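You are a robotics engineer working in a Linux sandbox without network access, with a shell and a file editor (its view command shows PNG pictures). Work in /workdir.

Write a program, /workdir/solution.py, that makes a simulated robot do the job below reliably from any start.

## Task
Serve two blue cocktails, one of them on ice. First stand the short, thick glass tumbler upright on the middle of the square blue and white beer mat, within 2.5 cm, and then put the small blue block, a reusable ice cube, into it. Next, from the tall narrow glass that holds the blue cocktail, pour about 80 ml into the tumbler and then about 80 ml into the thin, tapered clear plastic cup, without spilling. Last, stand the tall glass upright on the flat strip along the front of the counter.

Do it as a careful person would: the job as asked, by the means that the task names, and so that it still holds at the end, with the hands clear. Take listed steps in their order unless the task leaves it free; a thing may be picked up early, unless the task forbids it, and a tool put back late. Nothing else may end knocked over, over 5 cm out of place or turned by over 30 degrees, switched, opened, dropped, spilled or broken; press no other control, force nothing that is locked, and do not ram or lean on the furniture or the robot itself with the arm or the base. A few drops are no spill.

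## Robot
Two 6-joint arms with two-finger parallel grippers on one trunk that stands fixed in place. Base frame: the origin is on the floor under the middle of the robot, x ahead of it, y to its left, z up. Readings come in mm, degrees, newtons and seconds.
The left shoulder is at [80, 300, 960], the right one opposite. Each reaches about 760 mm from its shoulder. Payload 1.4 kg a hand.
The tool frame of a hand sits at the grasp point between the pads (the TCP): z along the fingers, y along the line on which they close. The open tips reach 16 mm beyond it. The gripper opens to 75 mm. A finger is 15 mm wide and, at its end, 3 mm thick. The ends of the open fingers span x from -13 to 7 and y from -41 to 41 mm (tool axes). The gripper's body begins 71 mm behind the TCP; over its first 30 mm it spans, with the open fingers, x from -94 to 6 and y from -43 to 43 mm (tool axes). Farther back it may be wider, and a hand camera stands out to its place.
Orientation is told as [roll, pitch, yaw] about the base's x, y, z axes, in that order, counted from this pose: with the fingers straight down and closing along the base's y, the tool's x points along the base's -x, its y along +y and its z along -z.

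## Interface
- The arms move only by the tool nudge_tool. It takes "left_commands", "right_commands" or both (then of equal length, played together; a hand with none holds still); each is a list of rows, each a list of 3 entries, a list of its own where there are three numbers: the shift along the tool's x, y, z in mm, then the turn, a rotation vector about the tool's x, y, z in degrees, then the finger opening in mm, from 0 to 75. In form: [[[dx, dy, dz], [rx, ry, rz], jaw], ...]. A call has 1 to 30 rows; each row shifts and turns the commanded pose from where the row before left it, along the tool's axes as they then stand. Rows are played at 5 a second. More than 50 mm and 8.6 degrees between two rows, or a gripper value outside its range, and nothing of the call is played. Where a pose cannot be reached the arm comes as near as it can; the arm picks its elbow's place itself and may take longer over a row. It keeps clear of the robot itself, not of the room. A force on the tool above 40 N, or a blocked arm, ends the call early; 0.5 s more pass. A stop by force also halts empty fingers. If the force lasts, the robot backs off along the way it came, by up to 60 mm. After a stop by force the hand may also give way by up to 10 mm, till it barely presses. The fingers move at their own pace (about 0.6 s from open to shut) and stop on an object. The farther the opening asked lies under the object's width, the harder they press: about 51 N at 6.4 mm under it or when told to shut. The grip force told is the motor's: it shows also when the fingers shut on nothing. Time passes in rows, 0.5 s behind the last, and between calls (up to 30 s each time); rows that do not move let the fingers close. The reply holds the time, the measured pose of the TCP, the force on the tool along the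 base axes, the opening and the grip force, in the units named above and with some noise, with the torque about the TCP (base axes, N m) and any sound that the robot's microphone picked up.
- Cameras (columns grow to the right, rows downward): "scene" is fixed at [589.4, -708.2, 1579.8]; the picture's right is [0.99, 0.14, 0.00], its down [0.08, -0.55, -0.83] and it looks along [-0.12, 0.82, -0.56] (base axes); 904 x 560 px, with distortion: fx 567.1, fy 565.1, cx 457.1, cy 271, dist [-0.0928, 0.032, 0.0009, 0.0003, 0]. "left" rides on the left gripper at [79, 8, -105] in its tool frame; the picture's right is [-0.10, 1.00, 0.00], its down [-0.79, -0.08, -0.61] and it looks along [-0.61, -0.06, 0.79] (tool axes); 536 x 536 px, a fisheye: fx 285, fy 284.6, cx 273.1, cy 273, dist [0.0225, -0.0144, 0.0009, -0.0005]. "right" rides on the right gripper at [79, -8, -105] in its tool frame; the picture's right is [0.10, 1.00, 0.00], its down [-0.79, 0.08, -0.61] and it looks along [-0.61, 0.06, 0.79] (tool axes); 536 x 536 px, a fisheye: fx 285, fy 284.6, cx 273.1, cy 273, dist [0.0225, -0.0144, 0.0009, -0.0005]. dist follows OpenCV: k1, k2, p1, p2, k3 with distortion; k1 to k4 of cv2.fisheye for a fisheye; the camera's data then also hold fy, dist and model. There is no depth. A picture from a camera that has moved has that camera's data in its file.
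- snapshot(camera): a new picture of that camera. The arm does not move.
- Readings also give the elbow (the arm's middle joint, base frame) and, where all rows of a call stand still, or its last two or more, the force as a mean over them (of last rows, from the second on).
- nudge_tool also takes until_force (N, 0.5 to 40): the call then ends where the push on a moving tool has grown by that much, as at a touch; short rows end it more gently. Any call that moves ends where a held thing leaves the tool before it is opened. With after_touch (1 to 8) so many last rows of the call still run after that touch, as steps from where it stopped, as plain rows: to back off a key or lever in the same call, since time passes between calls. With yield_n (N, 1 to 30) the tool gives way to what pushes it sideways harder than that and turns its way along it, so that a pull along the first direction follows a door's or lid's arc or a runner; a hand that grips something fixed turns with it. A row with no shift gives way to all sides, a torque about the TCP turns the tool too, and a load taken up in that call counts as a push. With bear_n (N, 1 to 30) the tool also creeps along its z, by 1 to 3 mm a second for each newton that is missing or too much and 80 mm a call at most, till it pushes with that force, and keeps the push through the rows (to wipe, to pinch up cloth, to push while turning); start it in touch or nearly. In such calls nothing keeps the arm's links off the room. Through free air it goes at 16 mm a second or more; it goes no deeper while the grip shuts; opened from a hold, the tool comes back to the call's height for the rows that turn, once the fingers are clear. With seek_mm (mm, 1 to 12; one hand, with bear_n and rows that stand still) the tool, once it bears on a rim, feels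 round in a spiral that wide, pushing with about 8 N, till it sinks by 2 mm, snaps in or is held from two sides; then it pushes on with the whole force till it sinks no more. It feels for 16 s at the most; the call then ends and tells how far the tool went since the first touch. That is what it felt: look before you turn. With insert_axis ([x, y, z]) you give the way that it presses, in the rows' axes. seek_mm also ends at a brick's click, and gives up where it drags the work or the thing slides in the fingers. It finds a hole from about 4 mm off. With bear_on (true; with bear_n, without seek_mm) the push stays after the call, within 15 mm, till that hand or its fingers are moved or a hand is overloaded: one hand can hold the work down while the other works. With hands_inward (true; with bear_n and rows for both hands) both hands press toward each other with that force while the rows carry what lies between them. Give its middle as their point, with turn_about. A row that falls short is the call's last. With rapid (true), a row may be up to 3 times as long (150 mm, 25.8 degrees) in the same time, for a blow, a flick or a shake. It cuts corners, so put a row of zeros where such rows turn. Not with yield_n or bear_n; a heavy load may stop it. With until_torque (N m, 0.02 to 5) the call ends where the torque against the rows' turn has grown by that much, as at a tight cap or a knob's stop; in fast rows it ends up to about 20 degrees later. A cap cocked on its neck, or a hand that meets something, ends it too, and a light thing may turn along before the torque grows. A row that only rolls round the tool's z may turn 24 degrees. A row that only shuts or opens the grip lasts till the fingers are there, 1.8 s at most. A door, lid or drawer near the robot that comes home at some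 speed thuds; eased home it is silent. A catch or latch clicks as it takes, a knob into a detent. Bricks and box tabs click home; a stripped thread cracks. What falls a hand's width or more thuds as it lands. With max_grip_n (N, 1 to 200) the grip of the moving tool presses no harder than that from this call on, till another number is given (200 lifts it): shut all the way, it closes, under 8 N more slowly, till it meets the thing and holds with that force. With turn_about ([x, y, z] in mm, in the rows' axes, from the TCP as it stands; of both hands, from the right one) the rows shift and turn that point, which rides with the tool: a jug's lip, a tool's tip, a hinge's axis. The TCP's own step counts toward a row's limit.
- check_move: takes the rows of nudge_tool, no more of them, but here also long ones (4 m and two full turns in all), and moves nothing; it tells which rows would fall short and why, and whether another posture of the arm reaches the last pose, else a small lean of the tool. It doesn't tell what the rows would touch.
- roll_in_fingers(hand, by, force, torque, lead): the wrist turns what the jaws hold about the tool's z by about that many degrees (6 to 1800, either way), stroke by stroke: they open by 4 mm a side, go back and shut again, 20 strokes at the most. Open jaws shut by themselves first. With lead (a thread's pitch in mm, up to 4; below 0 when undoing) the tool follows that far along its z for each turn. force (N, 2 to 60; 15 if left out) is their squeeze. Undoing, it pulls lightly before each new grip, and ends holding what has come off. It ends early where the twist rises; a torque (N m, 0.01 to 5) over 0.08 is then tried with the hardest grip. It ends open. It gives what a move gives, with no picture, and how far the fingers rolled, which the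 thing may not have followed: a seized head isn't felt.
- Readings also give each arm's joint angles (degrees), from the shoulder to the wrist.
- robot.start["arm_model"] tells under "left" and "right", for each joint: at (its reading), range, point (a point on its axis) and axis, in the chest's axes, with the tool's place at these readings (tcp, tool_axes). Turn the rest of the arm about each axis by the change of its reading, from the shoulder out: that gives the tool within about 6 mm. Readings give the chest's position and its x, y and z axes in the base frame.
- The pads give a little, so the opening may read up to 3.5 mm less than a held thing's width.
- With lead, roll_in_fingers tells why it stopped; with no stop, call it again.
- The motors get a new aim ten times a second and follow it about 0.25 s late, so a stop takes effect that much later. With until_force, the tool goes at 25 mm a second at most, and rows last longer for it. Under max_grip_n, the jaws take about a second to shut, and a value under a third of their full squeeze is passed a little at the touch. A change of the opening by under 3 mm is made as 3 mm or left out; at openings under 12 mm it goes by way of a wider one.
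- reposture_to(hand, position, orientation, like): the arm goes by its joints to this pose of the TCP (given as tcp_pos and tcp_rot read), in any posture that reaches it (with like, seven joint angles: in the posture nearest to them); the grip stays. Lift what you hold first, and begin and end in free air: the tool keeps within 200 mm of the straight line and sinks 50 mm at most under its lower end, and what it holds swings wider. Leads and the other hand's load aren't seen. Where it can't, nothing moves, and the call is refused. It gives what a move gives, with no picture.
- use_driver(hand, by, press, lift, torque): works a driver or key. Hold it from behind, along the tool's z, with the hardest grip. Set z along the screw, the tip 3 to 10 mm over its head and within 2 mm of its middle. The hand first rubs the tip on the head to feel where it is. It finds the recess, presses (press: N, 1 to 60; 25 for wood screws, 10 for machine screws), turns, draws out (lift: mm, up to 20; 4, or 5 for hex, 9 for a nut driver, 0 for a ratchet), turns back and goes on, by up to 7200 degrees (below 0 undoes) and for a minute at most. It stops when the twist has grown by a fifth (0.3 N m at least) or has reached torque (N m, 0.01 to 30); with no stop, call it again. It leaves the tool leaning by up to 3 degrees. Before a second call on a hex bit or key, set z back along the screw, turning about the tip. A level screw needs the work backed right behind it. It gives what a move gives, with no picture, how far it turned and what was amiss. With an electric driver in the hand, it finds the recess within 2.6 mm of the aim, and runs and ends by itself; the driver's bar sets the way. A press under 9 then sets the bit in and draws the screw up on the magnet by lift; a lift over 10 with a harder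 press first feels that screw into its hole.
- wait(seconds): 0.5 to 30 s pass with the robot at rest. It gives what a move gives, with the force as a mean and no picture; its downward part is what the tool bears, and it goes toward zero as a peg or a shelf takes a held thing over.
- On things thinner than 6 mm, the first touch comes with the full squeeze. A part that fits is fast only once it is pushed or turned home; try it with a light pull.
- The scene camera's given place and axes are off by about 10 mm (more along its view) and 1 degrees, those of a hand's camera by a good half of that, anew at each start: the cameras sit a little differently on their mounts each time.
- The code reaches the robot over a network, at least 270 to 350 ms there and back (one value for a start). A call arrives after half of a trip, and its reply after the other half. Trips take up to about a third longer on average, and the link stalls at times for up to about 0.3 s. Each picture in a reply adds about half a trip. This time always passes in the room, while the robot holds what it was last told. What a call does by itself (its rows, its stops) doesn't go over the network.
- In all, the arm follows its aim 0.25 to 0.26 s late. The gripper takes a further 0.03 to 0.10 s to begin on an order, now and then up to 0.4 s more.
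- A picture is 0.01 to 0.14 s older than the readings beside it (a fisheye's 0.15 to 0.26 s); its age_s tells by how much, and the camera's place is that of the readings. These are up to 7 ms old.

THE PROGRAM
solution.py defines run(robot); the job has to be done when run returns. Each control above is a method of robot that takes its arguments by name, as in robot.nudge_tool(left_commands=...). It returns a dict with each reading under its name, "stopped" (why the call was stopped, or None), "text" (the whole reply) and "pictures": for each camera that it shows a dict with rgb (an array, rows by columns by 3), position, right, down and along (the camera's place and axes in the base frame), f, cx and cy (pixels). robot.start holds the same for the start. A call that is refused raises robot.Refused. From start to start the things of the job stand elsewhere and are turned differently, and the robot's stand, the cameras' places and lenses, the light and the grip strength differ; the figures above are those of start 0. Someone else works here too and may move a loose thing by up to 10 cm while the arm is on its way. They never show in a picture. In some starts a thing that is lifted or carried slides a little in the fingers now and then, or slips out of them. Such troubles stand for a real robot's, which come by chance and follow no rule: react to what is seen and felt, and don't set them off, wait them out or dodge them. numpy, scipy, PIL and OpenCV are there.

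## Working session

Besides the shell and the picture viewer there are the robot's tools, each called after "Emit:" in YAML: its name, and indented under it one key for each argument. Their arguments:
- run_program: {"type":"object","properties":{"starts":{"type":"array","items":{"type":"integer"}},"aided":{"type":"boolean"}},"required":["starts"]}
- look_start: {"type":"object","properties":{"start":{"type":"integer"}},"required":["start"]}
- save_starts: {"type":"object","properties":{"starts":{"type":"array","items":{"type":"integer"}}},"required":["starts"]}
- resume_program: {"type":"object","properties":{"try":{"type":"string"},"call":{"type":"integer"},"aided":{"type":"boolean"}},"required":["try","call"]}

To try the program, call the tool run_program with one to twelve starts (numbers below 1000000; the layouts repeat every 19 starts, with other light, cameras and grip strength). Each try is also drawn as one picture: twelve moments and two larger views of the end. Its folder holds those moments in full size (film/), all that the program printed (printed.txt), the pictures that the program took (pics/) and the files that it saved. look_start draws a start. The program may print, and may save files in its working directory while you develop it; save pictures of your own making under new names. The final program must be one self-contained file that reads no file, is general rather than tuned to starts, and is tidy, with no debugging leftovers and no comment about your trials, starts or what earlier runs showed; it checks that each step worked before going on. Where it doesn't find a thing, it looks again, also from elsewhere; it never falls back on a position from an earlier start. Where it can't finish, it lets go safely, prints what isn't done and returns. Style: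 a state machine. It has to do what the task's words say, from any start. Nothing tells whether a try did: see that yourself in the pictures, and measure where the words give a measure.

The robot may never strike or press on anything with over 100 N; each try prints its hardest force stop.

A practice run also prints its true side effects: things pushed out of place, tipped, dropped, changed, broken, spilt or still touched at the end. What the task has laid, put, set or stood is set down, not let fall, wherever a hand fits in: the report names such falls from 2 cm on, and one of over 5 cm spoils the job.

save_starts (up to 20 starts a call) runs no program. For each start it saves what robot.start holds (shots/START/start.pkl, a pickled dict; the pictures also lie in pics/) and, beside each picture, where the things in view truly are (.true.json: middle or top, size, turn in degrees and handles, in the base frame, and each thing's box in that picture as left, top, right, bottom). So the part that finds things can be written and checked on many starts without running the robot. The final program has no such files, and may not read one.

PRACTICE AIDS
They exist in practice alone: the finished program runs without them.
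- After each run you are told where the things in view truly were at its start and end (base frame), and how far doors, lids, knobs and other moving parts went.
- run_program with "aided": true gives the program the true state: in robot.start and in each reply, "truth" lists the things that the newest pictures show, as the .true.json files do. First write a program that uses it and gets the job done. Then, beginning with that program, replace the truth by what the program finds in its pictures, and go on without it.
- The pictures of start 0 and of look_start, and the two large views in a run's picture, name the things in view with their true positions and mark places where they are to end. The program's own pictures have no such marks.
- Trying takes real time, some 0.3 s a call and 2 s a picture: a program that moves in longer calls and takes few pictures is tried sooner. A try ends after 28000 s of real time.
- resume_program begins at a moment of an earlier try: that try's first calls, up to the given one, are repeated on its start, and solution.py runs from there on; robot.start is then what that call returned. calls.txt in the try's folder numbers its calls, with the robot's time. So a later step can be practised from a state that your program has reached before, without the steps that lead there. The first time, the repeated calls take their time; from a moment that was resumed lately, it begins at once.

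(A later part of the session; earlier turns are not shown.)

```bash
cd /workdir && cat src/h_plan.py; sed -n 1,60p src/i_level.py
```

```text
# ---------------------------------------------------------------- planning

GLASS_PITCH, GLASS_GRIP = 75.0, 88.0   # the tool's pitch on the tall glass, and the height at which it takes it
WEDGE = 17.5                           # the pitch at which a finger's two edges slope alike
LIFT = 30.0
OPENINGS = {"tumbler": 36.0, "cube": 62.0, "glass": 75.0}


class Grasp(NamedTuple):
    merit: float
    hand: Hand
    pose: tuple
    ready: tuple   # the pose from which it is approached
    load: Load


class Pour(NamedTuple):
    """A way to tip the tall glass over a vessel."""
    target: str
    rim: np.ndarray    # the middle of its rim when this was planned
    direction: float   # the bearing in which the glass tips
    azimuth: float     # the fingers' bearing while it is upright
    back: float        # how far it is drawn in while it is upright, to spare the arm's reach

    def holds(self, world):
        return flat_distance(self.rim, world.top(self.target)) < 25

    def poses(self, world, load, tilts):
        """The tool's poses for some tilts. The lip stays short of the vessel's middle and clear of its rim."""
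        rim, ahead, angles = world.top(self.target), heading(self.direction), np.radians(tilts)
        forward = np.interp(tilts, [0, 42], [-75, -11])
        height = np.maximum(np.interp(tilts, [0, 42, 55, 70, 80], [195, 58, 44, 33, 28]),
                            COUNTER + 25 + GLASS.height * np.cos(angles) - rim[2])
        upright = load.upright(self.azimuth)
        lip = load.foot + GLASS.height * load.axes[:, 2] + GLASS.ring * ahead @ upright
        axes = Rotation.from_rotvec(angles[:, None] * np.cross(UP, ahead)).as_matrix() @ upright
        drawn_in = np.interp(tilts, [0, 30], [self.back, 0])[:, None] * heading(self.azimuth)
        return rim + forward[:, None] * ahead + height[:, None] * UP - drawn_in - axes @ lip, axes


def retreat(name, axes):
    """The way from a grasp to where the open fingers are well clear of the thing."""
    if name == "glass":
        return 10 * UP - 65 * np.cross(axes[..., 1], UP)
    return 60 * UP + 0 * axes[..., 1]


def grasp_poses(name, place, radial):
    """Positions, axes and pitches of the tool for the ways to take a thing, from about the bearing `radial`."""
    if name == "glass":
        azimuth, pitch = combinations(radial + np.arange(-60, 61, 7.5), [GLASS_PITCH])
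        return place[:3] + GLASS_GRIP * UP + 0 * heading(azimuth), attitude(azimuth, pitch), pitch
    if name == "tumbler":   # pinched by its wall, which holds the better the steeper the fingers are
        azimuth, pitch, side = combinations(radial + np.arange(-60, 61, 12), (25, 35, 44, 48, 51, 54, 57, 60), (-1, 1))
        depth, aside, reach = 2 + 22 * np.cos(np.radians(pitch)), 37.5 * side, 0.7
    else:                   # by its top, so that it can be lowered far into the tumbler
        azimuth, pitch = combinations(place[3] + np.arange(4) * 90, (17, 24, 30, 35, 40, 44, 48, 52, 56))
        depth, aside, reach = np.full(len(pitch), 10.0), 0 * pitch, 2.0
    ahead = np.minimum(reach * depth * np.tan(np.radians(pitch - WEDGE)), 12)
    tips = (place[:3] + (SHAPES[name].height - depth)[:, None] * UP + aside[:, None] * heading(azimuth + 90)
            + ahead[:, None] * heading(azimuth))
    axes = attitude(azimuth, pitch)
    return tips - 16 * axes[..., 2], axes, pitch


class Planner:
    """Chooses poses and ways that the arms can reach and that keep clear of everything on the map."""

    def __init__(self, world):
        self.world = world

    def clearance(self, hand, positions, axes, opening, load=None, ignore=()):
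        middles, radii = hand.body(positions, axes, opening)
        if load:
            middles = np.concatenate([middles, posed(load.hull(), positions, axes)], -2)
            radii = np.r_[radii, np.zeros(len(load.hull()))]
        return (np.minimum(self.world.gaps(middles, ignore), middles[..., 2] - self.world.floor()) - radii).min(-1)

    def comfort(self, hand, positions, axes, opening, load=None, ignore=(), standing=False):
        """How well the hand can take each pose: up to 10, and below 0 if it can't. A `standing` load is let be."""
        clearance = self.clearance(hand, positions, axes, opening, None if standing else load, ignore)
        return np.minimum(np.minimum(hand.ease(positions, axes, load) - 2, (clearance - 6) / 2), 10)

    def grasp(self, hands, name, onward):
        """The best grasp on a thing, or None. onward(hand, load) tells how comfortably the job can go on from it."""
        place, opening, best, known = self.world.places[name], OPENINGS[name], None, {}
        for hand in hands:
            positions, axes, pitches = grasp_poses(name, place, bearing(place[:3] - hand.arm.base))
            ready = positions + retreat(name, axes)
            comforts = np.min([self.comfort(hand, at, axes, opening, ignore=[name]) for at in (positions, ready)], 0)
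            for i in np.flatnonzero(comforts > 0):
                load = Load(name, (place[:3] - positions[i]) @ axes[i], axes[i].T @ turn([0, 0, place[3]]), pitches[i])
                kind = (hand.name, *np.round(load.foot))
                if kind not in known:
                    known[kind] = onward(hand, load)
                comfort = min(comforts[i], known[kind], hand.ease(positions[i] + LIFT * UP, axes[i], load) - 2)
                swing = np.linalg.norm(turn_vector(hand.aim[1].T @ axes[i]))
                merit = min(comfort, 6) + 0.2 * comfort - 0.2 * pitches[i] - 0.02 * swing
                if comfort > 0 and (best is None or merit > best.merit):
                    best = Grasp(merit, hand, (positions[i], axes[i]), (ready[i], axes[i]), load)
        return best

    def placing(self, hand, load, feet, ignore=()):
        """The best pose for standing a load with its foot at one of `feet`, and how comfortable that is."""
        if not len(feet):
            return None, -np.inf
        which, swing = combinations(np.arange(len(feet)), np.arange(-70, 71, 7))
        feet, ignore = np.array(feet)[which.astype(int)], [load.name, *ignore]
        axes = load.upright(bearing(feet - hand.arm.base) + swing)
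        positions, opening = feet - axes @ load.foot, OPENINGS[load.name]
        comforts = np.min([self.comfort(hand, positions, axes, opening, load, ignore, standing=True),
                           self.comfort(hand, positions + LIFT * UP, axes, opening, load, ignore, standing=True),
                           self.comfort(hand, positions + retreat(load.name, axes), axes, opening, None, ignore)], 0)
        turning = np.abs((bearing(axes[..., 1]) - bearing(hand.aim[1][:, 1]) + 180) % 360 - 180)
        i = np.argmax(comforts - 0.02 * np.abs(swing) - 0.02 * turning
                      - 0.01 * np.linalg.norm(positions - hand.aim[0], axis=1))
        return (positions[i], axes[i]), comforts[i]

    def free_spots(self, name, xs, ys):
        """The places of a grid on the counter where a thing would stand well clear of the others and the mat."""
        spots = np.stack(combinations(xs, ys, [COUNTER]), 1)
        gaps = np.minimum(self.world.gaps(spots, [name]),
                          np.linalg.norm(spots - self.world.places["mat"][:3], axis=1) - MAT.radius + 20)
        return spots[gaps > SHAPES[name].radius + 45]

    def pour(self, hand, load, target):
        """The best way to pour into a vessel, and how comfortable that is."""
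        rim, tilts, best = self.world.top(target), np.array([0, 15, 30, 42, 55, 70, 84]), None
        radial, back = bearing(rim - hand.arm.base), np.clip(flat_distance(rim, hand.arm.base) - 510, 0, 130)
        for swing, aside in zip(*combinations(np.arange(-60, 61, 10), (-76, -68, -60, 60, 68, 76))):
            pour = Pour(target, rim, radial + swing + aside, radial + swing, back)
            positions, axes = pour.poses(self.world, load, tilts)
            comfort = hand.ease(positions, axes, load).min() - 2
            if comfort > 0:
                others = self.clearance(hand, positions, axes, 62, load, ["glass", target])
                comfort = min(comfort, 10, (others.min() - 6) / 2)
            merit = comfort - 0.02 * abs(swing) - 0.1 * abs(abs(aside) - 66)
            if best is None or (comfort > 0, merit) > (best[2] > 0, best[0]):
                best = merit, pour, comfort
        return best[1:]

    def above(self, hand, pose, by):
        """A pose some way above another, drawn in or out as far as the arm's reach demands."""
        shifts = np.array([0, -30, 30, -60, 60, -90, -120])
        positions = pose[0] + by * UP + shifts[:, None] * heading(bearing(pose[0] - hand.arm.base))
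        comforts = self.comfort(hand, positions, np.tile(pose[1], (len(shifts), 1, 1)), hand.opening, hand.load)
        return positions[np.argmax(np.minimum(comforts, 2))], pose[1]

    def sights(self, hand, positions, axes, name, place):
        """For many poses of a hand: the share of a thing's outline in its camera's sight, how far and how steeply."""
        shape, frame = SHAPES[name], turn([0, 0, place[3]])
        eyes = positions + axes @ hand.mount[0]
        points = posed(shape.outline((eyes[0] - place[:3]) @ frame)[0][::5], place[:3], frame)
        pixels, view = hand.pixels((points - positions[:, None]) @ axes), hand.blank
        seen = hand.masked(view, hand.opening, hand.load).sees(pixels)
        seen &= view.sees(pixels + 0.1 * (pixels - view.middle))
        lines = points[:, None] + np.linspace(0.1, 0.9, 7)[:, None] * (eyes[:, None] - points)[:, :, None]
        seen &= self.world.gaps(lines, [name]).min(-1) > -6
        rays = eyes - place[:3] - shape.height * UP
        distances = np.linalg.norm(rays, axis=1)
        return seen.mean(1), distances, np.degrees(np.arcsin(rays[:, 2] / distances))

    def vantage(self, hand, name, place, near, count=1200):
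        """A pose, `near` itself if that will do, from which the hand's camera shows a thing well, and its cost."""
        shape, draw = SHAPES[name], RANDOM.uniform
        azimuth = bearing(place[:3] - hand.arm.base) + draw(-45, 45, count)
        if hand.load:   # the camera looks up from under the fingers, so a hand that is nearly level has to nod
            axes = hand.load.upright(azimuth) @ turn([0, max(hand.load.pitch - 55, 0), 0])
        else:
            axes = attitude(azimuth, draw(15, 65, count))
        steep = np.radians(draw(shape.lowest_view + 4, 65, count))[:, None]
        away = np.sin(steep) * UP - np.cos(steep) * heading(azimuth + draw(-40, 40, count))
        eyes = place[:3] + shape.height * UP + draw(150, shape.farthest_view - 40, count)[:, None] * away
        positions = eyes - axes @ hand.mount[0]
        positions, axes = np.concatenate([[near[0]], positions]), np.concatenate([[near[1]], axes])
        reached = hand.ease(positions, axes, hand.load) > 2
        if not reached.any():
            return None, np.inf
        positions, axes = positions[reached], axes[reached]
        travel = np.linalg.norm(positions - near[0], axis=1) / 120 + np.linalg.norm(axes - near[1], axis=(1, 2))
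        comforts = self.comfort(hand, positions, axes, hand.opening, hand.load)
        shares, distances, slopes = self.sights(hand, positions, axes, name, place)
        costs = (travel + np.maximum(distances - 220, 0) / 50 + np.maximum(shape.lowest_view + 12 - slopes, 0) / 6
                 + 7 * (1 - shares) - (comforts + 3 * (travel == 0)) / 4)
        costs[(comforts < 5 * (travel > 0)) | (shares < 0.65) | (slopes < shape.lowest_view)
              | (distances > shape.farthest_view - 30)] = np.inf
        i = np.argmin(costs)
        return (positions[i], axes[i]), costs[i]

    def route(self, hand, goal, count=150):
        """Poses that lead the hand to `goal` within its reach and with room to spare."""
        start, draw = hand.aim, RANDOM.uniform
        frames = blend([start, goal], np.array([0.0, 1.0]), np.linspace(0, 1, 101))[1]
        marks = np.linspace(0, 3, 31)
        mixing = np.stack([np.interp(marks, np.arange(4), corner) for corner in np.eye(4)], 1)
        best = -np.inf, None
        for boldness in (0.0, 0.5, 1.0, 1.0, *[1.5, 1.2] * 8):
            n = count if boldness else 1
            shares = np.stack([np.zeros(n), draw(0, 0.4, n), draw(0.6, 1, n), np.ones(n)], 1)
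            corners = start[0] + shares[..., None] * (goal[0] - start[0])
            outward = unit((corners[:, 1:3] - hand.arm.base) * [1, 1, 0])
            corners[:, 1:3] += boldness * (draw(-10, 170, (n, 2, 1)) * UP + draw(-140, 60, (n, 2, 1)) * outward
                                           + draw(-50, 50, (n, 2, 1)) * np.cross(UP, outward))
            shares[:, 1:3] = np.clip(shares[:, 1:3] + boldness * draw(-0.4, 0.4, (n, 2)), 0, 1)
            positions, axes = mixing @ corners, frames[np.rint(100 * shares @ mixing.T).astype(int)]
            eases = hand.ease(positions, axes, hand.load)
            lengths = np.linalg.norm(np.diff(corners, axis=1), axis=2).sum(1)
            reached = np.flatnonzero(eases.min(1) > min(1.5, eases[0, 0], max(eases[0, -1], -1)) - 0.5)
            if not len(reached):
                continue
            clearances = self.clearance(hand, positions[reached], axes[reached], hand.opening, hand.load)
            ends = [np.minimum(clearances[:, [k]], 30) + 0.25 * np.linalg.norm(positions[reached] - pose[0], axis=2)
                    for k, pose in ((0, start), (-1, goal))]
            shortfalls = (np.minimum(np.minimum(*ends), 30) - clearances).max(1)
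            merits = -shortfalls - 0.015 * lengths[reached]
            k = np.argmax(merits)
            if merits[k] > best[0] and shortfalls[k] < 12:
                best = merits[k], [(positions[reached[k], j], axes[reached[k], j]) for j in (10, 20)]
                if shortfalls[k] < 3:
                    break
        if best[1] is None:
            raise Setback(f"the {hand.name} hand has no free way")
        return [*best[1], goal]


# ---------------------------------------------------------------- the tall glass in the fingers

GLASS_FLOOR = 13.3                                        # the thickness of its bottom
LEVELS = np.arange(GLASS_FLOOR, GLASS.height, 0.25)
BORES = np.linspace(27.45, 30.0, len(LEVELS))             # its inner radius at each level
VOLUMES = np.cumsum(np.pi * BORES ** 2) * 0.25 / 1000     # ml up to each level
BORE = 29.0


def capacity(tilts):
    """The most ml that the tall glass holds at some tilts."""
    dry = np.clip((BORES[-1] - (GLASS.height - LEVELS) / np.tan(np.radians(tilts))[..., None]) / BORES, -1, 1)
    return (np.arccos(dry) - dry * np.sqrt(1 - dry ** 2)) @ BORES ** 2 * 0.25 / 1000


def glass_weight(volume):
    return 3.2 + 0.0098 * volume


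def brimming_tilt(volume):
    """The tilt at which the tall glass just holds a volume."""
    tilts = np.linspace(89, 10, 159)
    return float(np.interp(volume, capacity(tilts), tilts))


def wall(angles, heights):
    """Points on the outside of the tall glass, which widens a little towards its rim."""
    angles, heights = np.broadcast_arrays(np.asarray(angles, float), np.asarray(heights, float))
    radii = np.interp(heights, [0, GLASS.height], [29.2, GLASS.radius])
    return radii[..., None] * heading(angles) + heights[..., None] * UP


def disc_edges(eye, height, index, normal=UP):
    """Where the near and the far edge of a disc in the tall glass show on its wall, through matter of some index."""
    span, radius = np.radians(np.linspace(-55, 55, 28)), GLASS.ring
    away, level = np.hypot(eye[..., :1], eye[..., 1:2]), eye[..., 2:]
    distances = np.sqrt(away ** 2 + radius ** 2 - 2 * away * radius * np.cos(span))
    bend = np.arcsin(away * np.sin(span) / distances / index)
    angles = bearing(eye)[..., None] + np.degrees(span)
    near, far = (height - BORE * heading(a) @ normal / normal[2] for a in (angles, angles + 180 - 2 * np.degrees(bend)))
    return wall(angles, near), wall(angles, level + (far - level) / (1 + 2 * BORE * np.cos(bend) / index / distances))


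def glass_curves(eye):
    """The edges of the tall glass's floor and foot, its rim and its sides, as seen from many places."""
    facing, half = bearing(eye)[:, None], np.degrees(np.arccos(GLASS.ring / np.hypot(eye[:, :1], eye[:, 1:2])))
    return np.stack([*disc_edges(eye, GLASS_FLOOR, 1.35), *disc_edges(eye, 0.0, 1.5),
                     GLASS.ring * heading(facing + np.linspace(50, 300, 28)) + (GLASS.height - 0.5) * UP,
                     *(wall(facing + side * half, np.linspace(3, 140, 28)) for side in (-1, 1))], 1)


def floor_shows(hand):
    """Whether the floor of the tall glass in a hand, from which levels are measured, lies well inside its pictures."""
    load, view = hand.load, hand.blank
    edge = load.foot + load.axes @ wall(bearing((hand.mount[0] - load.foot) @ load.axes), GLASS_FLOOR)
    return bool(view.sees(view.middle + 1.15 * (hand.pixels(edge) - view.middle)))
```

```bash
cd /workdir && grep -H "seat glass" runs/01[34]_*/notes.txt | awk '$6<0.70 || $5<0.70' | awk '{ if ($5+0<0.70 && $5+0>0) print }' | cut -c1-150; echo; for r in runs/01[234]_*; do grep -A14 "^#.* -- pick glass" $r/notes.txt >/dev/null; done; grep -H "seat tumbler" runs/01[234]_*/notes.txt | awk '{print $5}' | sort -n | head -8 | tr '\n' ' '
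```

```text
runs/013_start2028/notes.txt:#192 t405   seat glass 0.49 shift [ 5.7  1.1 -8.5] slid 28.1 lean [-0.5 -3.3  0. ]
runs/013_start2028/notes.txt:#194 t410   seat glass 0.66 shift [ 4.8  0.5 -9.6] slid 28.5 lean [-0.1 -4.   0. ]
runs/013_start2028/notes.txt:#196 t414   seat glass 0.66 shift [-0.1 -0.1 -0. ] slid 28.5 lean [-0.  -3.9  0. ]
runs/013_start2028/notes.txt:#198 t419   seat glass 0.67 shift [-0.   0.1  0.1] slid 28.4 lean [-0.1 -3.9  0. ]
runs/013_start2028/notes.txt:#201 t426   seat glass 0.64 shift [ 0.2 -0.3  0.2] slid 28.3 lean [ 0.1 -3.8  0. ]
runs/014_start3008/notes.txt:#164 t391   seat glass 0.67 shift [ 4.1 -1.  -5.2] slid 11.8 lean [ 0.6  9.8 -0. ]
runs/014_start3008/notes.txt:#171 t414   seat glass 0.46 shift [ 0.3  1.7 -9.4] slid 8.1 lean [-0.1  2.9  0. ]
runs/014_start3008/notes.txt:#173 t419   seat glass 0.42 shift [ 0.5  1.4 -6.8] slid 8.5 lean [ 0.3  4.1 -0. ]
runs/014_start3008/notes.txt:#175 t423   seat glass 0.44 shift [ 0.4  1.  -2.2] slid 10.5 lean [ 0.2  6.2 -0. ]
runs/014_start3008/notes.txt:#177 t427   seat glass 0.46 shift [ 0.2  1.2 -5.4] slid 8.7 lean [ 0.2  4.8 -0. ]
runs/014_start3008/notes.txt:#180 t433   seat glass 0.48 shift [ 0.2  1.8 -5.4] slid 8.7 lean [-0.1  5.3  0. ]

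0.51 0.59 0.63 0.63 0.63 0.63 0.64 0.65 
```

```bash
cd /workdir && grep -n "" runs/014_start3008/notes.txt | awk -F'#' '{split($2,a," "); if (a[1]>=160 && a[1]<=192) print}' | grep -v located | cut -c1-170 | head -60
```

```text
221:#160 t381   seat glass 0.75 shift [0.7 0.5 5. ] slid 14.6 lean [-0.2 12.4  0. ]
222:#160 t381   level (55.29289040130462, 0.5945348597598076) bounds (np.float64(23.634357012411996), np.float64(63.634357012411996)) expected 51.634357012411996
223:#160 t381   GAUGE V 55.3 {'tumbler': np.float64(80.03499416921426), 'cup': np.float64(65.222716517426)} lag 2.39
224:#160 t381 == aim_pour
225:#160 t381 -- inspect cup
226:#162 t386   saw right cup score 0.90 z -3.0 tilt [-0.7  0.8] d 386 map-true [ 695.1 -217.9]
227:#162 t386 == gauge_glass
232:#164 t391   seat glass 0.67 shift [ 4.1 -1.  -5.2] slid 11.8 lean [ 0.6  9.8 -0. ]
233:#164 t391   level (53.46270386566161, 0.4298142872285843) bounds (np.float64(35.29289040130462), np.float64(75.29289040130462)) expected 55.29289040130462
234:#164 t391   GAUGE V 53.5 {'tumbler': np.float64(80.03499416921426), 'cup': np.float64(67.052903053069)} lag 2.39
235:#164 t391 == tip_glass
236:#167 t402   settled right at [ 703. -284. 1014.] err [-0.5 -0.3 -2.1] [-0.   0.3  0. ] trim [ 0.5  0.8  0.8 -0.6  0.5 -0.2]
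237:#170 t414   TIP had 83.43 plan 68.0 17.363609458505433
238:#170 t414 == gauge_glass
243:#171 t414   seat glass 0.46 shift [ 0.3  1.7 -9.4] slid 8.1 lean [-0.1  2.9  0. ]
248:#173 t419   seat glass 0.42 shift [ 0.5  1.4 -6.8] slid 8.5 lean [ 0.3  4.1 -0. ]
253:#175 t423   seat glass 0.44 shift [ 0.4  1.  -2.2] slid 10.5 lean [ 0.2  6.2 -0. ]
258:#177 t427   seat glass 0.46 shift [ 0.2  1.2 -5.4] slid 8.7 lean [ 0.2  4.8 -0. ]
259:#177 t427   GAUGE V 42.0 {'tumbler': np.float64(80.03499416921426), 'cup': np.float64(78.55526131349504)} lag 2.39
260:#177 t427 == stand_glass
261:#178 t427   saw scene mat score 0.90 z -3.5 tilt [ 0. -0.] d 1010 map-true [615.8 -54.4]
262:#178 t427   saw scene tumbler score 0.90 z 2.8 tilt [-0.2 -0.1] d 1003 map-true [620.  -57.2]
263:#178 t427 -- stand_at
268:#180 t433   seat glass 0.48 shift [ 0.2  1.8 -5.4] slid 8.7 lean [-0.1  5.3  0. ]
269:#182 t440   settled right at [ 569. -301. 1031.] err [1.3 0.3 1.6] [-0.1 -0.1 -0. ] trim [ 0.2  0.6  0.6  1.   0.1 -0.1]
270:#183 t443   settled right at [ 569. -301. 1007.] err [-0.2  0.5 -2.5] [-0.   0.4 -0.1] trim [ 0.2  0.6  0.6  1.   0.1 -0.1]
271:#183 t443 -- let_go
272:#185 t448   grip 75.0 -> 75.0 err [ -1.    1.2 -11.3] [0.  1.5 0.1]
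273:#186 t451 -- inspect glass
274:#188 t453   saw right glass score 0.84 z 1.3 tilt [0.2 0.3] d 257 map-true [ 554.4 -301.3]
275:#188 t453   saw right cup score 0.68 z -4.5 tilt [0.7 1. ] d 379 map-true [ 697.6 -217.4]
276:#188 t453 == finish
277:#190 t457   saw scene mat score 0.90 z -3.5 tilt [ 0. -0.] d 1010 map-true [617.3 -53.9]
278:#190 t457   saw scene glass score 0.87 z -0.1 tilt [-0.  0.] d 1195 map-true [ 553.4 -300. ]
279:#190 t457   saw scene tumbler score 0.95 z 3.5 tilt [-0.2 -0.1] d 1002 map-true [621.8 -57.4]
280:#190 t457 END {'tumbler': np.float64(80.03499416921426), 'cup': np.float64(78.55526131349504)} 41.96034560523558
```

```bash
cd /workdir && cp /tmp/sol_016.py /tmp/sol_new.py && time python3 dev/cmpseat.py runs/016_start5018:107,180,185,187,189,191,194,197,208,211,217,220,231,250
```

```text
5018 107: 0.98 g90 l-1 / 0.98 g90 l-1 | 180: 0.41 g81 l1 / 0.41 g81 l1 | 185: 0.35 g119 l-0 / 0.35 g119 l-0 | 187: 0.46 g112 l-1 / 0.46 g112 l-1 | 189: 0.48 g112 l-1 / 0.48 g112 l-1 | 191: 0.50 g112 l-0 / 0.50 g112 l-0 | 194: 0.50 g112 l1 / 0.50 g112 l1 | 197: 0.46 g81 l-6 / 0.46 g81 l-6 | 208: 0.37 g146 l-13 / 0.37 g146 l-13 | 211: 0.41 g84 l-3 / 0.41 g84 l-3 | 217: 0.45 g82 l-11 / 0.45 g82 l-11 | 220: 0.45 g148 l-14 / 0.45 g148 l-14 | 231: 0.35 g71 l-4 / 0.35 g71 l-4 | 250: 0.94 g87 l-1 / 0.94 g87 l-1
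real	0m28.130s
user	0m27.383s
sys	0m1.304s
```

```bash
cd /workdir && grep -n "def put" -A12 src/g_map.py && python3 - <<'E'
p='src/j_crew.py'; s=open(p).read()
old='''        self.find_seat(hand.look())
        if hand.holds_badly():
            self.let_go((self.origin - axes @ hand.load.foot, axes))
            raise Setback(f"the {name} slid in the fingers")
        hand.settle(4.0, 2.0, tries=2)
'''
new='''        shows = self.find_seat(hand.look())
        if hand.holds_badly() or (name == "glass" and not shows):
            pose = self.origin - axes @ hand.load.foot, axes
            self.let_go(self.feel_down(pose) if name == "glass" else pose)
            raise Setback(f"the {name} slid in the fingers")
        hand.settle(4.0, 2.0, tries=2)
'''
assert old in s; s=s.replace(old,new)
old='''    def let_go(self, pose):
'''
new='''    def feel_down(self, pose):
        """Lowers a load that may hang lower than it seems towards a pose. Returns the pose at which it stands."""
        hand = self.hand
        while hand.aim[0][2] > pose[0][2]:
            before = hand.pose()[0][2]
            hand.move([raised(hand.aim, -12)], speed=40.0)
            self.check_hold()
            height = hand.pose()[0][2]
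            if height > max(before - 4, hand.aim[0][2] + 18):
                return at_height(pose[0], height), pose[1]
        return pose

    def let_go(self, pose):
'''
s=s.replace(old,new); open(p,'w').write(s)
E
cat > dev/e7.py <<'E'


def run(robot):
    """Takes the glass higher than believed, or hides its seat, to try the way of putting it back."""
    job = instrument(robot); crew = job.crew
    wrap(Crew, 'feel_down', lambda c, r, p: say('  felt', r[0] - p[0], 'err', *c.hand.error()), True)
    try:
        job.prepare(); job.survey()
        for extra, hide in ((57, False), (45, False), (30, True), (18, True), (0, True), (26, False)):
            say('=== extra', extra, hide)
            approach, find_seat, move = crew.approach, crew.find_seat, Hand.move
            state = {'n': 0}
            def high_approach(name, onward):
                grasp = approach(name, onward); state['grasp'] = grasp
                return grasp
            def high_move(hand, poses, *a, **k):
                if 'grasp' in state and poses[-1] is state['grasp'].pose:
                    poses = [raised(state['grasp'].ready, extra), raised(poses[-1], extra)]; state['high'] = True
                move(hand, poses, *a, **k)
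                if hand.load: say('   moved: aim z %.1f tool z %.1f' % (hand.aim[0][2], hand.pose()[0][2]), 'force', hand.reading[hand.name + '_contact_force'])
            def wrong_seat(view):
                hand = crew.hand
                foot = hand.load.foot + extra * hand.load.axes[:, 2]
                hand.load = hand.load._replace(foot=foot, seat=foot)
                return False if hide else find_seat(view)
            crew.approach, crew.find_seat, Hand.move = high_approach, wrong_seat, high_move
            try:
                crew.pick('glass', lambda hand, load: 10)
                say('  NOT PUT BACK')
                crew.approach, crew.find_seat, Hand.move = approach, find_seat, move
                crew.stand_at([crew.origin])
            except Setback as e:
                say('  ->', e, 'load', crew.hand.load and crew.hand.load.name)
                if crew.hand.load: break
            crew.approach, crew.find_seat, Hand.move = approach, find_seat, move
        crew.park(); crew.glance()
    except Exception:
        traceback.print_exc(); say(traceback.format_exc())
    finally:
        finish_log()
E
dev/mk.sh e7; echo built
```

```text
38:    def put(self, name, place, doubt):
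39-        """Notes a thing's new place, known to about `doubt`."""
40-        slot = self.slots[name]
41-        self.covariance[slot] = self.covariance[:, slot] = 0
42-        self.covariance[slot, slot] = doubt ** 2
43-        self.places[name] = np.array([place[0], place[1], COUNTER + SHAPES[name].foot, place[3]])
44-
45-    def forget(self, name):
46-        self.confirmed.discard(name)
47-        self.places.pop(name, None)
48-
49-    def doubt(self, name):
50-        slot = self.slots[name]
built
```

Emit:
run_program:
  starts: [5018,3]

```text
start 5018: the program ran to its end; ended at 263 s after 118 calls; force stops 0; side effects: none; picture: runs/017_start5018/film.png
truly, at the start (base frame, mm): tumbler middle [594.0, -20.0, 946.0], turned 172.0 degrees; beer mat middle [561.0, -169.0, 901.0], turned -99.0 degrees; small block middle [414.0, 22.0, 922.0], turned 89.0 degrees; tall glass middle [466.0, -213.0, 975.0], turned 96.0 degrees; plastic cup middle [700.0, -305.0, 933.0], turned -90.0 degrees; counter front strip top [510.0, 100.0, 900.0], turned -90.0 degrees; fifth lane key middle [403.0, -305.0, 775.0], slid to -0.0 (shut 0.0, open 5.0); third lane key middle [403.0, 186.0, 775.0], slid to -0.0 (shut 0.0, open 5.0); second lane key middle [403.0, 421.0, 775.0], slid to -0.0 (shut 0.0, open 5.0); fourth lane key middle [403.0, -57.0, 775.0], slid to -0.0 (shut 0.0, open 5.0); sixth lane key middle [403.0, -548.0, 775.0], slid to -0.0 (shut 0.0, open 5.0); first lane key middle [403.0, 662.0, 775.0], slid to -0.0 (shut 0.0, open 5.0); fifth cup carrier middle [701.0, -305.0, 886.0], slid to 334.8 (shut 0.0, open 335.0)
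truly, at the end (base frame, mm): tumbler middle [594.0, -20.0, 946.0], turned 172.0 degrees; beer mat middle [561.0, -169.0, 901.0], turned -99.0 degrees; small block middle [414.0, 22.0, 922.0], turned 89.0 degrees; tall glass middle [497.0, -212.0, 976.0], turned 91.0 degrees; plastic cup middle [700.0, -305.0, 933.0], turned -90.0 degrees; counter front strip top [510.0, 100.0, 900.0], turned -90.0 degrees; fifth lane key middle [403.0, -305.0, 775.0], slid to -0.0 (shut 0.0, open 5.0); second lane key middle [403.0, 421.0, 775.0], slid to -0.0 (shut 0.0, open 5.0); sixth lane key middle [403.0, -548.0, 775.0], slid to -0.0 (shut 0.0, open 5.0); third lane key middle [403.0, 186.0, 775.0], slid to -0.0 (shut 0.0, open 5.0); first lane key middle [403.0, 662.0, 775.0], slid to -0.0 (shut 0.0, open 5.0); fourth lane key middle [403.0, -57.0, 775.0], slid to -0.0 (shut 0.0, open 5.0); fifth cup carrier middle [701.0, -305.0, 886.0], slid to 334.8 (shut 0.0, open 335.0)
truly, parts that move: fifth lane key slides from 0 (shut) to 5 (open) mm: -0 at the start, -0 to -0 on the way, -0 at the end; third lane key slides from 0 (shut) to 5 (open) mm: -0 at the start, -0 to -0 on the way, -0 at the end; second lane key slides from 0 (shut) to 5 (open) mm: -0 at the start, -0 to -0 on the way, -0 at the end; fourth lane key slides from 0 (shut) to 5 (open) mm: -0 at the start, -0 to -0 on the way, -0 at the end; sixth lane key slides from 0 (shut) to 5 (open) mm: -0 at the start, -0 to -0 on the way, -0 at the end; first lane key slides from 0 (shut) to 5 (open) mm: -0 at the start, -0 to -0 on the way, -0 at the end; fifth cup carrier slides from 0 (shut) to 335 (open) mm: 334.8 at the start, 334.8 to 334.8 on the way, 334.8 at the end

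start 3: the program ran to its end; ended at 256 s after 113 calls; force stops 0; side effects: none; picture: runs/017_start3/film.png
truly, at the start (base frame, mm): tumbler middle [580.0, -33.0, 946.0], turned 65.0 degrees; beer mat middle [598.0, -153.0, 901.0], turned -112.0 degrees; small block middle [428.0, -219.0, 922.0], turned -167.0 degrees; tall glass middle [526.0, -380.0, 975.0], turned 35.0 degrees; plastic cup middle [700.0, -355.0, 933.0], turned -90.0 degrees; counter front strip top [510.0, 50.0, 900.0], turned -90.0 degrees; fifth lane key middle [403.0, -355.0, 775.0], slid to -0.0 (shut 0.0, open 5.0); second lane key middle [403.0, 371.0, 775.0], slid to -0.0 (shut 0.0, open 5.0); third lane key middle [403.0, 136.0, 775.0], slid to -0.0 (shut 0.0, open 5.0); fourth lane key middle [403.0, -107.0, 775.0], slid to -0.0 (shut 0.0, open 5.0); sixth lane key middle [403.0, -598.0, 775.0], slid to -0.0 (shut 0.0, open 5.0); first lane key middle [403.0, 612.0, 775.0], slid to -0.0 (shut 0.0, open 5.0); fifth cup carrier middle [701.0, -355.0, 886.0], slid to 334.8 (shut 0.0, open 335.0)
truly, at the end (base frame, mm): tumbler middle [580.0, -33.0, 946.0], turned 65.0 degrees; beer mat middle [598.0, -153.0, 901.0], turned -112.0 degrees; small block middle [428.0, -219.0, 922.0], turned -167.0 degrees; tall glass middle [569.0, -396.0, 975.0], turned 34.0 degrees; plastic cup middle [700.0, -355.0, 933.0], turned -90.0 degrees; counter front strip top [510.0, 50.0, 900.0], turned -90.0 degrees; fifth lane key middle [403.0, -355.0, 775.0], slid to -0.0 (shut 0.0, open 5.0); second lane key middle [403.0, 371.0, 775.0], slid to -0.0 (shut 0.0, open 5.0); sixth lane key middle [403.0, -598.0, 775.0], slid to -0.0 (shut 0.0, open 5.0); third lane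 key middle [403.0, 136.0, 775.0], slid to -0.0 (shut 0.0, open 5.0); first lane key middle [403.0, 612.0, 775.0], slid to -0.0 (shut 0.0, open 5.0); fourth lane key middle [403.0, -107.0, 775.0], slid to -0.0 (shut 0.0, open 5.0); fifth cup carrier middle [701.0, -355.0, 886.0], slid to 334.8 (shut 0.0, open 335.0)
truly, parts that move: fifth lane key slides from 0 (shut) to 5 (open) mm: -0 at the start, -0 to -0 on the way, -0 at the end; second lane key slides from 0 (shut) to 5 (open) mm: -0 at the start, -0 to -0 on the way, -0 at the end; third lane key slides from 0 (shut) to 5 (open) mm: -0 at the start, -0 to -0 on the way, -0 at the end; fourth lane key slides from 0 (shut) to 5 (open) mm: -0 at the start, -0 to -0 on the way, -0 at the end; sixth lane key slides from 0 (shut) to 5 (open) mm: -0 at the start, -0 to -0 on the way, -0 at the end; first lane key slides from 0 (shut) to 5 (open) mm: -0 at the start, -0 to -0 on the way, -0 at the end; fifth cup carrier slides from 0 (shut) to 335 (open) mm: 334.8 at the start, 334.8 to 334.8 on the way, 334.8 at the end
```

```bash
cd /workdir && for r in runs/017_*; do echo $r; grep -E "===|moved|felt|seat glass|grip 75|->|NOT|STOP|sound|hear|Trace|Error" $r/notes.txt | grep -v "grip 0" | cut -c1-120; done
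```

```text
runs/017_start3
#15 t29 === extra 57 False
#16 t33   grip 75.0 -> 75.1 err [ 0.6 -0.5 -4.7] [0.3 0.5 0.3]
#26 t56    moved: aim z 1018.0 tool z 1047.3 force [-2.7, 1.1, 1.3]
#27 t56   seat glass 0.51 shift [52.6  1.1 -0.8] slid 52.6 lean [-0.4 -6.7  0. ]
#28 t60    moved: aim z 1006.0 tool z 1047.8 force [-3.6, 1.4, 1.6]
#28 t60   felt [ 0.   0.  58.7] err [-10.2  -2.8 -41.8] [ 1.   6.6 -0.8]
#29 t65    moved: aim z 1041.8 tool z 1046.7 force [2.8, -0.4, 0.4]
#30 t67   grip 75.0 -> 74.8 err [-2.1  0.5  1.3] [0.  0.1 0.2]
#31 t70   -> the glass slid in the fingers load None
#31 t70 === extra 45 False
#32 t71   grip 75.0 -> 74.8 err [-2.8  2.1 -0.8] [ 0.1 -0.1  0.3]
#42 t92    moved: aim z 1018.0 tool z 1035.8 force [-2.0, 0.6, -1.0]
#43 t92   seat glass 0.52 shift [40.6  1.2  5.7] slid 41.0 lean [-0.3 -2.1  0. ]
#44 t97    moved: aim z 1006.0 tool z 1036.6 force [-4.8, 1.5, -0.6]
#44 t97   felt [ 0.   0.  47.5] err [ -7.3   1.1 -30.6] [ 1.2  4.7 -0.1]
#45 t102    moved: aim z 1030.6 tool z 1034.8 force [3.0, -0.8, -0.5]
#46 t103   grip 75.0 -> 74.8 err [-2.6  2.2 -0.3] [0.2 0.7 0.3]
#47 t106   -> the glass slid in the fingers load None
#47 t106 === extra 30 True
#48 t107   grip 75.0 -> 74.8 err [-5.1  1.7 -0.6] [-0.1  0.1  0.2]
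#57 t127    moved: aim z 1018.0 tool z 1030.2 force [3.1, -2.0, -1.8]
#59 t131    moved: aim z 1006.0 tool z 1022.0 force [-0.5, 0.6, -5.4]
#60 t134    moved: aim z 994.0 tool z 1022.0 force [-1.3, 0.2, 0.4]
#60 t134   felt [ 0.   0.  33.4] err [ -7.7   1.4 -28. ] [1.  4.6 0.3]
#61 t138    moved: aim z 1016.0 tool z 1019.9 force [3.2, -0.8, -1.5]
#62 t140   grip 75.0 -> 74.5 err [-6.1  2.9 -4. ] [0.6 1.8 0.3]
#63 t142   -> the glass slid in the fingers load None
#63 t142 === extra 18 True
#64 t144   grip 75.0 -> 74.5 err [-4.3  1.3 -1.5] [0.1 0.1 0.3]
#73 t164    moved: aim z 1018.0 tool z 1026.3 force [0.1, -0.3, -4.1]
#75 t168    moved: aim z 1006.0 tool z 1018.3 force [0.1, -0.1, -2.0]
#76 t170    moved: aim z 994.0 tool z 1009.0 force [0.4, -0.6, -0.8]
#77 t173    moved: aim z 982.0 tool z 1009.3 force [-2.2, -0.2, 0.2]
#77 t173   felt [ 0.   0.  21.2] err [ -8.    1.5 -27.3] [1.1 4.4 0.2]
#78 t178    moved: aim z 1003.3 tool z 1007.6 force [4.6, 0.2, -2.4]
#79 t179   grip 75.0 -> 75.1 err [-2.5  2.   2.4] [0.1 0.  0.2]
#80 t182   -> the glass slid in the fingers load None
#80 t182 === extra 0 True
#81 t183   grip 75.0 -> 75.1 err [-4.7  1.7 -0.2] [0.1 0.3 0.2]
#91 t205    moved: aim z 1018.0 tool z 1026.9 force [0.2, 0.4, -3.0]
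#93 t209    moved: aim z 1006.0 tool z 1017.2 force [3.5, -1.8, -2.0]
#94 t212    moved: aim z 994.0 tool z 1005.6 force [1.6, -0.4, -3.0]
#95 t215    moved: aim z 982.0 tool z 994.1 force [-0.7, 0.1, -2.6]
#95 t215   felt [0. 0. 0.] err [ -4.2  -0.  -12.1] [ 0.2  2.  -0.1]
#96 t218    moved: aim z 984.6 tool z 990.7 force [-2.3, -0.3, -0.1]
#97 t219   grip 75.0 -> 75.1 err [-1.3  0.3 -6.4] [-0.1  0.9 -0.2]
#98 t222   -> the glass slid in the fingers load None
#98 t222 === extra 26 False
#99 t223   grip 75.0 -> 75.1 err [-4.2  1.4 -1.2] [-0.1  0.2  0.3]
#106 t240    moved: aim z 1018.0 tool z 1031.8 force [0.2, 0.6, -3.1]
#107 t240   seat glass 0.84 shift [23.4  1.4  0.9] slid 23.5 lean [-0.7 -1.4  0. ]
#108 t244    moved: aim z 1006.0 tool z 1019.0 force [0.0, -0.3, -3.0]
#108 t244   felt [0. 0. 0.] err [ -3.6   2.  -13. ] [0.4 1.7 0. ]
#109 t247    moved: aim z 1004.7 tool z 1016.0 force [-3.1, 0.3, 2.8]
#110 t250   grip 75.0 -> 74.8 err [ -0.1   1.4 -11.6] [0.2 1.3 0.3]
#111 t252   -> the glass slid in the fingers load None
runs/017_start5018
#15 t32 === extra 57 False
#16 t38   grip 75.0 -> 75.0 err [ 6.3 -0.5 -1.9] [-0.1 -0.3  0.4]
#27 t61    moved: aim z 1018.0 tool z 1047.3 force [-0.6, -0.4, -0.1]
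#28 t61   seat glass 0.48 shift [-12.9   2.2 -10. ] slid 16.5 lean [-0.6 -4.2  0. ]
#29 t66    moved: aim z 1006.0 tool z 1047.2 force [-1.8, 0.1, 2.1]
#29 t66   felt [ 0.   0.  58.4] err [-10.7  -1.  -41.2] [-1.1  7.5 -0.2]
#30 t71    moved: aim z 1041.2 tool z 1046.0 force [2.6, 0.2, -0.7]
#31 t72   grip 75.0 -> 75.0 err [-2.1 -0.2  0.6] [ 0.1  0.2 -0.1]
#32 t75   -> the glass slid in the fingers load None
#32 t75 === extra 45 False
#33 t76   grip 75.0 -> 75.0 err [-2.7 -0.4 -3.8] [-0.1  0.4  0. ]
#43 t98    moved: aim z 1018.0 tool z 1036.1 force [-0.5, -1.3, -1.1]
#44 t98   seat glass 0.52 shift [40.9 -0.5  5.6] slid 41.3 lean [ 0.  -2.8  0. ]
#45 t103    moved: aim z 1006.0 tool z 1036.3 force [-0.7, -0.3, 1.1]
#45 t103   felt [ 0.   0.  47.3] err [ -4.3  -1.  -30.3] [-1.2  4.4  0.2]
#46 t107    moved: aim z 1030.3 tool z 1034.0 force [1.9, -0.3, -1.2]
#47 t108   grip 75.0 -> 74.6 err [-3.  -0.2 -2.4] [-0.3  1.2  0.3]
#48 t111   -> the glass slid in the fingers load None
#48 t111 === extra 30 True
#49 t112   grip 75.0 -> 74.6 err [-3.7 -0.6 -3.5] [-0.1  0.6 -0.1]
#58 t131    moved: aim z 1018.0 tool z 1028.4 force [-1.4, 0.3, -2.1]
#60 t135    moved: aim z 1006.0 tool z 1024.0 force [0.8, 1.2, -1.8]
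#61 t138    moved: aim z 994.0 tool z 1024.4 force [-1.3, -0.3, 1.6]
#61 t138   felt [ 0.   0.  32.4] err [-10.4  -2.3 -30.4] [-1.1  5.2  0.1]
#62 t142    moved: aim z 1018.4 tool z 1022.4 force [5.0, 0.0, -2.9]
#63 t143   grip 75.0 -> 74.9 err [-2. -1.  1.] [-0.1  0.3  0. ]
#64 t146   -> the glass slid in the fingers load None
#64 t146 === extra 18 True
#65 t147   grip 75.0 -> 74.9 err [-2.5 -0.1 -3.8] [-0.1  0.6  0. ]
#74 t166    moved: aim z 1018.0 tool z 1031.3 force [-0.3, -0.4, -3.2]
#76 t170    moved: aim z 1006.0 tool z 1017.8 force [-0.1, -0.9, -3.7]
#77 t173    moved: aim z 994.0 tool z 1008.2 force [-0.8, 0.8, -6.9]
#78 t176    moved: aim z 982.0 tool z 1008.2 force [0.3, 0.1, 0.3]
#78 t176   felt [ 0.   0.  20.9] err [ -8.5  -2.3 -26.2] [-0.5  4.4 -0.2]
#79 t180    moved: aim z 1002.2 tool z 1006.1 force [0.9, -0.2, -2.3]
#80 t181   grip 75.0 -> 75.0 err [-0.2 -0.8  1.7] [0.  0.  0.2]
#81 t184   -> the glass slid in the fingers load None
#81 t184 === extra 0 True
#82 t185   grip 75.0 -> 75.0 err [-2.5 -1.2 -2.7] [-0.2  0.1  0.3]
#93 t208    moved: aim z 1018.0 tool z 1027.9 force [-1.3, -0.5, -2.4]
#95 t212    moved: aim z 1006.0 tool z 1016.6 force [0.5, -0.1, -2.5]
#96 t215    moved: aim z 994.0 tool z 1003.2 force [0.7, -1.3, -3.2]
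#97 t218    moved: aim z 982.0 tool z 992.9 force [-0.4, -1.0, -3.2]
#97 t218   felt [0. 0. 0.] err [ -6.8  -2.7 -10.9] [-0.3  2.1 -0. ]
#98 t221    moved: aim z 980.7 tool z 988.9 force [4.9, 0.0, 0.1]
#99 t222   grip 75.0 -> 74.9 err [-2.2 -1.9 -3.7] [0.  0.5 0.1]
#100 t225   -> the glass slid in the fingers load None
#100 t225 === extra 26 False
#101 t226   grip 75.0 -> 74.9 err [-1.7 -1.2 -0.3] [-0.2  0.   0.1]
#111 t247    moved: aim z 1018.0 tool z 1028.8 force [0.5, -0.3, -2.5]
#112 t247   seat glass 0.73 shift [22.   0.8  6.6] slid 23.0 lean [-0.6  1.6  0. ]
#113 t252    moved: aim z 1006.0 tool z 1015.9 force [1.1, -0.6, -1.3]
#113 t252   felt [0. 0. 0.] err [-4.  -0.1 -9.9] [-0.1  2.  -0.3]
#114 t254    moved: aim z 1004.5 tool z 1014.0 force [0.7, 0.1, 2.5]
#115 t256   grip 75.0 -> 75.0 err [-1.5 -0.6 -7.9] [-0.1  1.3 -0.1]
#116 t259   -> the glass slid in the fingers load None
```

```bash
cd /workdir && cat src/*.py > solution.py && cp solution.py /tmp/sol_018.py && python3 -m py_compile solution.py && awk 'length>120' solution.py | wc -l && (python3 -m pyflakes solution.py 2>/dev/null | head); cd dev && sed -n 1,200p fuzz.py | head -60; grep -n "find_seat" fake.py
```

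```text
0
"""dry run with injected troubles"""
import sys; sys.path.insert(0,'/workdir/dev')
from truepose import *
from scipy.spatial.transform import Rotation as Ro
import traceback,io,contextlib
def dry(s,seed,P=1.0):
    rng=np.random.default_rng(seed); m=module(); d,T=shot(s); TR={n:tplace(T[NM[n]]) for n in m.SHAPES}; ev=[]; S=dict(held=None,iced=False,V=200.,got={'tumbler':0,'cup':0})
    def chance(p,what):
        if rng.random()<p*P: ev.append(what); print('  !',what); return True
    def drop(H):
        n=S['held']; S['held']=None; p,A=H.pose(); f=p+A@H.load.foot if H.load else TR[n]
        if n=='cube' and m.flat_distance(f,TR['tumbler'])<20: S['iced']=True
        TR[n]=np.r_[f[:2],TR[n][2:]]
    class R:
        class Refused(Exception): pass
        start=d; t=0; hold=0
        def __init__(s): s.r=dict(d); s.P={h:(np.array(d[h+'_tcp_pos']),Ro.from_euler('xyz',d[h+'_tcp_rot'],degrees=True).as_matrix()@m.FINGERS_DOWN) for h in('left','right')}
        def reposture_to(s,hand,position,orientation,like):
            s.P[hand]=np.array(position),Ro.from_euler('xyz',orientation,degrees=True).as_matrix()@m.FINGERS_DOWN; s.r=dict(s.r,stopped=None); return s.r
        def nudge_tool(s,**kw):
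            (k,rows),=kw.items(); h=k[:-9]; p,A=s.P[h]; assert 1<=len(rows)<=30; H=J.crew.hands[h=='right']; stop=None
            if chance(.012,'stop'): rows=rows[:rng.integers(1,len(rows)+1)]; stop='blocked'
            for a,b,w in rows:
                assert np.linalg.norm(a)<50 and np.linalg.norm(b)<8.6,(a,b); p=p+A@a; A=A@m.turn(b)
            s.P[h]=p,A; s.t+=len(rows)*.2+.8; s.r=dict(s.r,stopped=stop,time=s.t)
            if H.load: p,A=H.arm.pose(H.arm.posture(p,A)[0]+H.arm.give(p,A,H.weight,H.centre))
            s.r[h+'_tcp_pos']=p; s.r[h+'_tcp_rot']=Ro.from_matrix(A@m.FINGERS_DOWN).as_euler('xyz',degrees=True)
            if w<1 and s.r[h+'_grip_width']>20 and not S['held']:
                n=min(('tumbler','cube','glass'),key=lambda n:np.linalg.norm(TR[n][:3]+(m.SHAPES[n].height-10-50*(n=='glass'))*m.UP-p))
                if m.flat_distance(TR[n],p)<55 and not chance(.05,'miss'): S['held']=n; s.hold={'tumbler':6,'cube':43,'glass':61}[n]
            elif S['held'] and H is J.crew.hand and (w>1 or (H.pose()[0][2]<1030 or S['held']=='cube') and chance(.03,'slip '+S['held'])): drop(H)
            s.r[h+'_grip_width']=s.hold if S['held'] and H is J.crew.hand else w
            if not S['held'] and chance(.01,'moved'):
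                for _ in range(100):
                    n=rng.choice(['mat','cube','glass','tumbler']); q=TR[n]+np.r_[rng.uniform(30,100)*m.heading(rng.uniform(0,360)),0]
                    if n=='mat' and m.flat_distance(TR[n],TR['tumbler'])<60 or m.flat_distance(TR[n],p)<130: continue
                    if TR['cup'][0]-295<q[0]<TR['cup'][0]-75 and all(m.flat_distance(q,TR[o])>m.SHAPES[n].radius+m.SHAPES[o].radius+15 for o in TR if o!=n): TR[n]=q; ev[-1]+=' '+n; break
            return s.r
        def wait(s,seconds): s.t+=seconds; return s.r
    r=R(); J=m.Job(r); W=J.world
    def spot(c,v,n,region,*a):
        if n==S['held'] or n=='cube' and S['iced'] or not np.all((region[0]<TR[n][:2])&(TR[n][:2]<region[1])): return []
        return [m.Sighting(TR[n],0,0,rng.choice([.3,.58]) if rng.random()<.3*P else .9)]
    m.Map.absorb=lambda w,v,n,s:(w.put(n,s.place,5),True)[1]
    m.Crew.sightings=spot; m.Hand.calibrate=lambda h:True; m.Hand.look=lambda h:h.blank; m.SceneCamera.look=lambda s:None
    m.Shape.candidates=lambda sh,*a:[TR[n] for n in TR if m.SHAPES[n] is sh]; m.Cube.candidates=m.Shape.candidates
    def seat(c,v):
        if chance(.03,'slid '+c.hand.load.name) and c.hand.load.name=='glass': c.hand.load=c.hand.load._replace(foot=c.hand.load.foot-rng.uniform(5,30)*c.hand.load.axes[:,2])
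        return rng.random()>.2*P
    m.Crew.find_seat=seat
    class CU:
        def __init__(s,v): pass
        def locate(s,l,*a): return l,float(m.flat_distance(TR['glass'],W.places['glass'])<15)
        def volume(s,l,*a): return S['V']+rng.normal()*2,float(rng.random()>.2*P)
    m.CloseUp=CU; m.fit=lambda *a:m.Sighting(0,0,0,1); m.sample=lambda *a:np.full(27,float(S['iced'])); m.View.project=lambda v,p:np.full(p.shape[:-1]+(2,),260.)
    mv=m.Hand.move
    def mv2(h,*a,**k):
        try: mv(h,*a,**k)
        finally:
            if S['held']=='glass' and h.load:
46:    V=[200]; m.Crew.find_seat=lambda *a:True; m.Hand.in_tool_axes=lambda *a:None
```

```bash
cd /workdir/dev && sed -n 60,90p fuzz.py; (timeout 500 python3 fuzz.py 0 30 > /tmp/f1.txt 2>&1 &) ; timeout 500 python3 fuzz.py 30 60 > /tmp/f2.txt 2>&1; sleep 5; cat /tmp/f1.txt /tmp/f2.txt | cut -c1-200 | grep -ciE "trace|error"; cat /tmp/f1.txt /tmp/f2.txt | cut -c1-170 | tail -62
```

```text
            if S['held']=='glass' and h.load:
                v=min(S['V'],m.capacity(max(h.load.tilt(h.aim[1])-2.5,1)))
                if v<S['V']: S['got'][J.pour.target]+=S['V']-v; S['V']=v
        r.r[h.name+'_tcp_pos']=h.aim[0]; r.r[h.name+'_tcp_rot']=Ro.from_matrix(h.aim[1]@m.FINGERS_DOWN).as_euler('xyz',degrees=True)
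    m.Hand.move=mv2; steps=[]
    for n in 'prepare survey take_tumbler place_tumbler take_cube lower_cube check_ice take_glass aim_pour gauge_glass tip_glass stand_glass finish recover give_up'.split():
        setattr(m.Job,n,(lambda f,n:lambda j:(steps.append(n),print(n,*([round(S['V']),round(j.volume or 0),round(j.lag,1)] if n in('tip_glass','stand_glass') else [])),f(j))[2])(getattr(m.Job,n),n))
    out=io.StringIO()
    try:
        with contextlib.redirect_stdout(out): J.run()
    except Exception: print(s,seed,'CRASH',traceback.format_exc().splitlines()[-1],steps[-4:],ev[-3:],[l.split()[-1] for l in traceback.format_exc().splitlines() if 'built' in l])
    else:
        ok=S['iced'] and not S['held'] and m.flat_distance(TR['tumbler'],TR['mat'])<25 and all(68<v<95 for v in S['got'].values()) and 'Not done' not in out.getvalue()
        if not ok: print(s,seed,'FAIL',len(steps),S['iced'],S['held'],'%.0f'%m.flat_distance(TR['tumbler'],TR['mat']),{k:round(v) for k,v in S['got'].items()},'events',len(ev),'setbacks',out.getvalue().count('Setback'),[l[9:45] for l in out.getvalue().splitlines() if l.startswith('Setback')][-2:])
    if os.environ.get('V'): print(out.getvalue().replace('\n','; ')[-700:],ev,{n:TR[n].round() for n in TR})
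if __name__=='__main__':
    for seed in range(int(sys.argv[1]),int(sys.argv[2])): dry(seed%19,seed,float(os.environ.get('P',.6)))
0
```

```bash
cd /workdir/dev && pgrep -fa fuzz; time V=1 python3 -u fuzz.py 3 4 | cut -c1-900; grep -n "def module" -A6 truepose.py util.py 2>/dev/null | head -12
```

```text
prepare; survey;   ! moved; take_tumbler; place_tumbler; take_cube; lower_cube; check_ice; take_glass; aim_pour; gauge_glass; tip_glass 200 199 1.9; gauge_glass; aim_pour; gauge_glass; tip_glass 153 152 2.3; gauge_glass; aim_pour; gauge_glass; tip_glass 121 124 2.5; gauge_glass; aim_pour; gauge_glass; tip_glass 72 70 2.4; gauge_glass; stand_glass 45 45 2.5; finish; Poured into the tumbler: 77 ml; Poured into the cup: 79 ml;  ['moved tumbler'] {'mat': array([ 598., -153.,  900., -112.]), 'cube': array([ 598., -153.,  900., -167.]), 'glass': array([ 533., -420.,  900.,   35.]), 'tumbler': array([ 598., -153.,  900.,   65.]), 'cup': array([ 700., -355.,  895.,  -90.])}
util.py:7:def module(upto='zz'):
util.py-8-    src=build(upto); open('/tmp/built.py','w').write(src)
util.py-9-    m=types.ModuleType('sol'); exec(compile(src,'/tmp/built.py','exec'),m.__dict__); return m
util.py-10-from cam import load,runpics,save,curves,circ,seg,rpy2R,R2rpy
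util.py-11-def shot(s):
util.py-12-    d=pickle.load(open(f'/workdir/shots/{s}/start.pkl','rb'))
util.py-13-    T={t['name']:t for t in json.load(open(f'/workdir/shots/{s}/pics/000_scene.true.json'))['things']}
real	0m2.765s
user	0m2.826s
sys	0m0.123s
```

```bash
cd /workdir && cmp solution.py /tmp/sol_018.py && grep -c "instrument\|pickle" solution.py
```

```text
0
```

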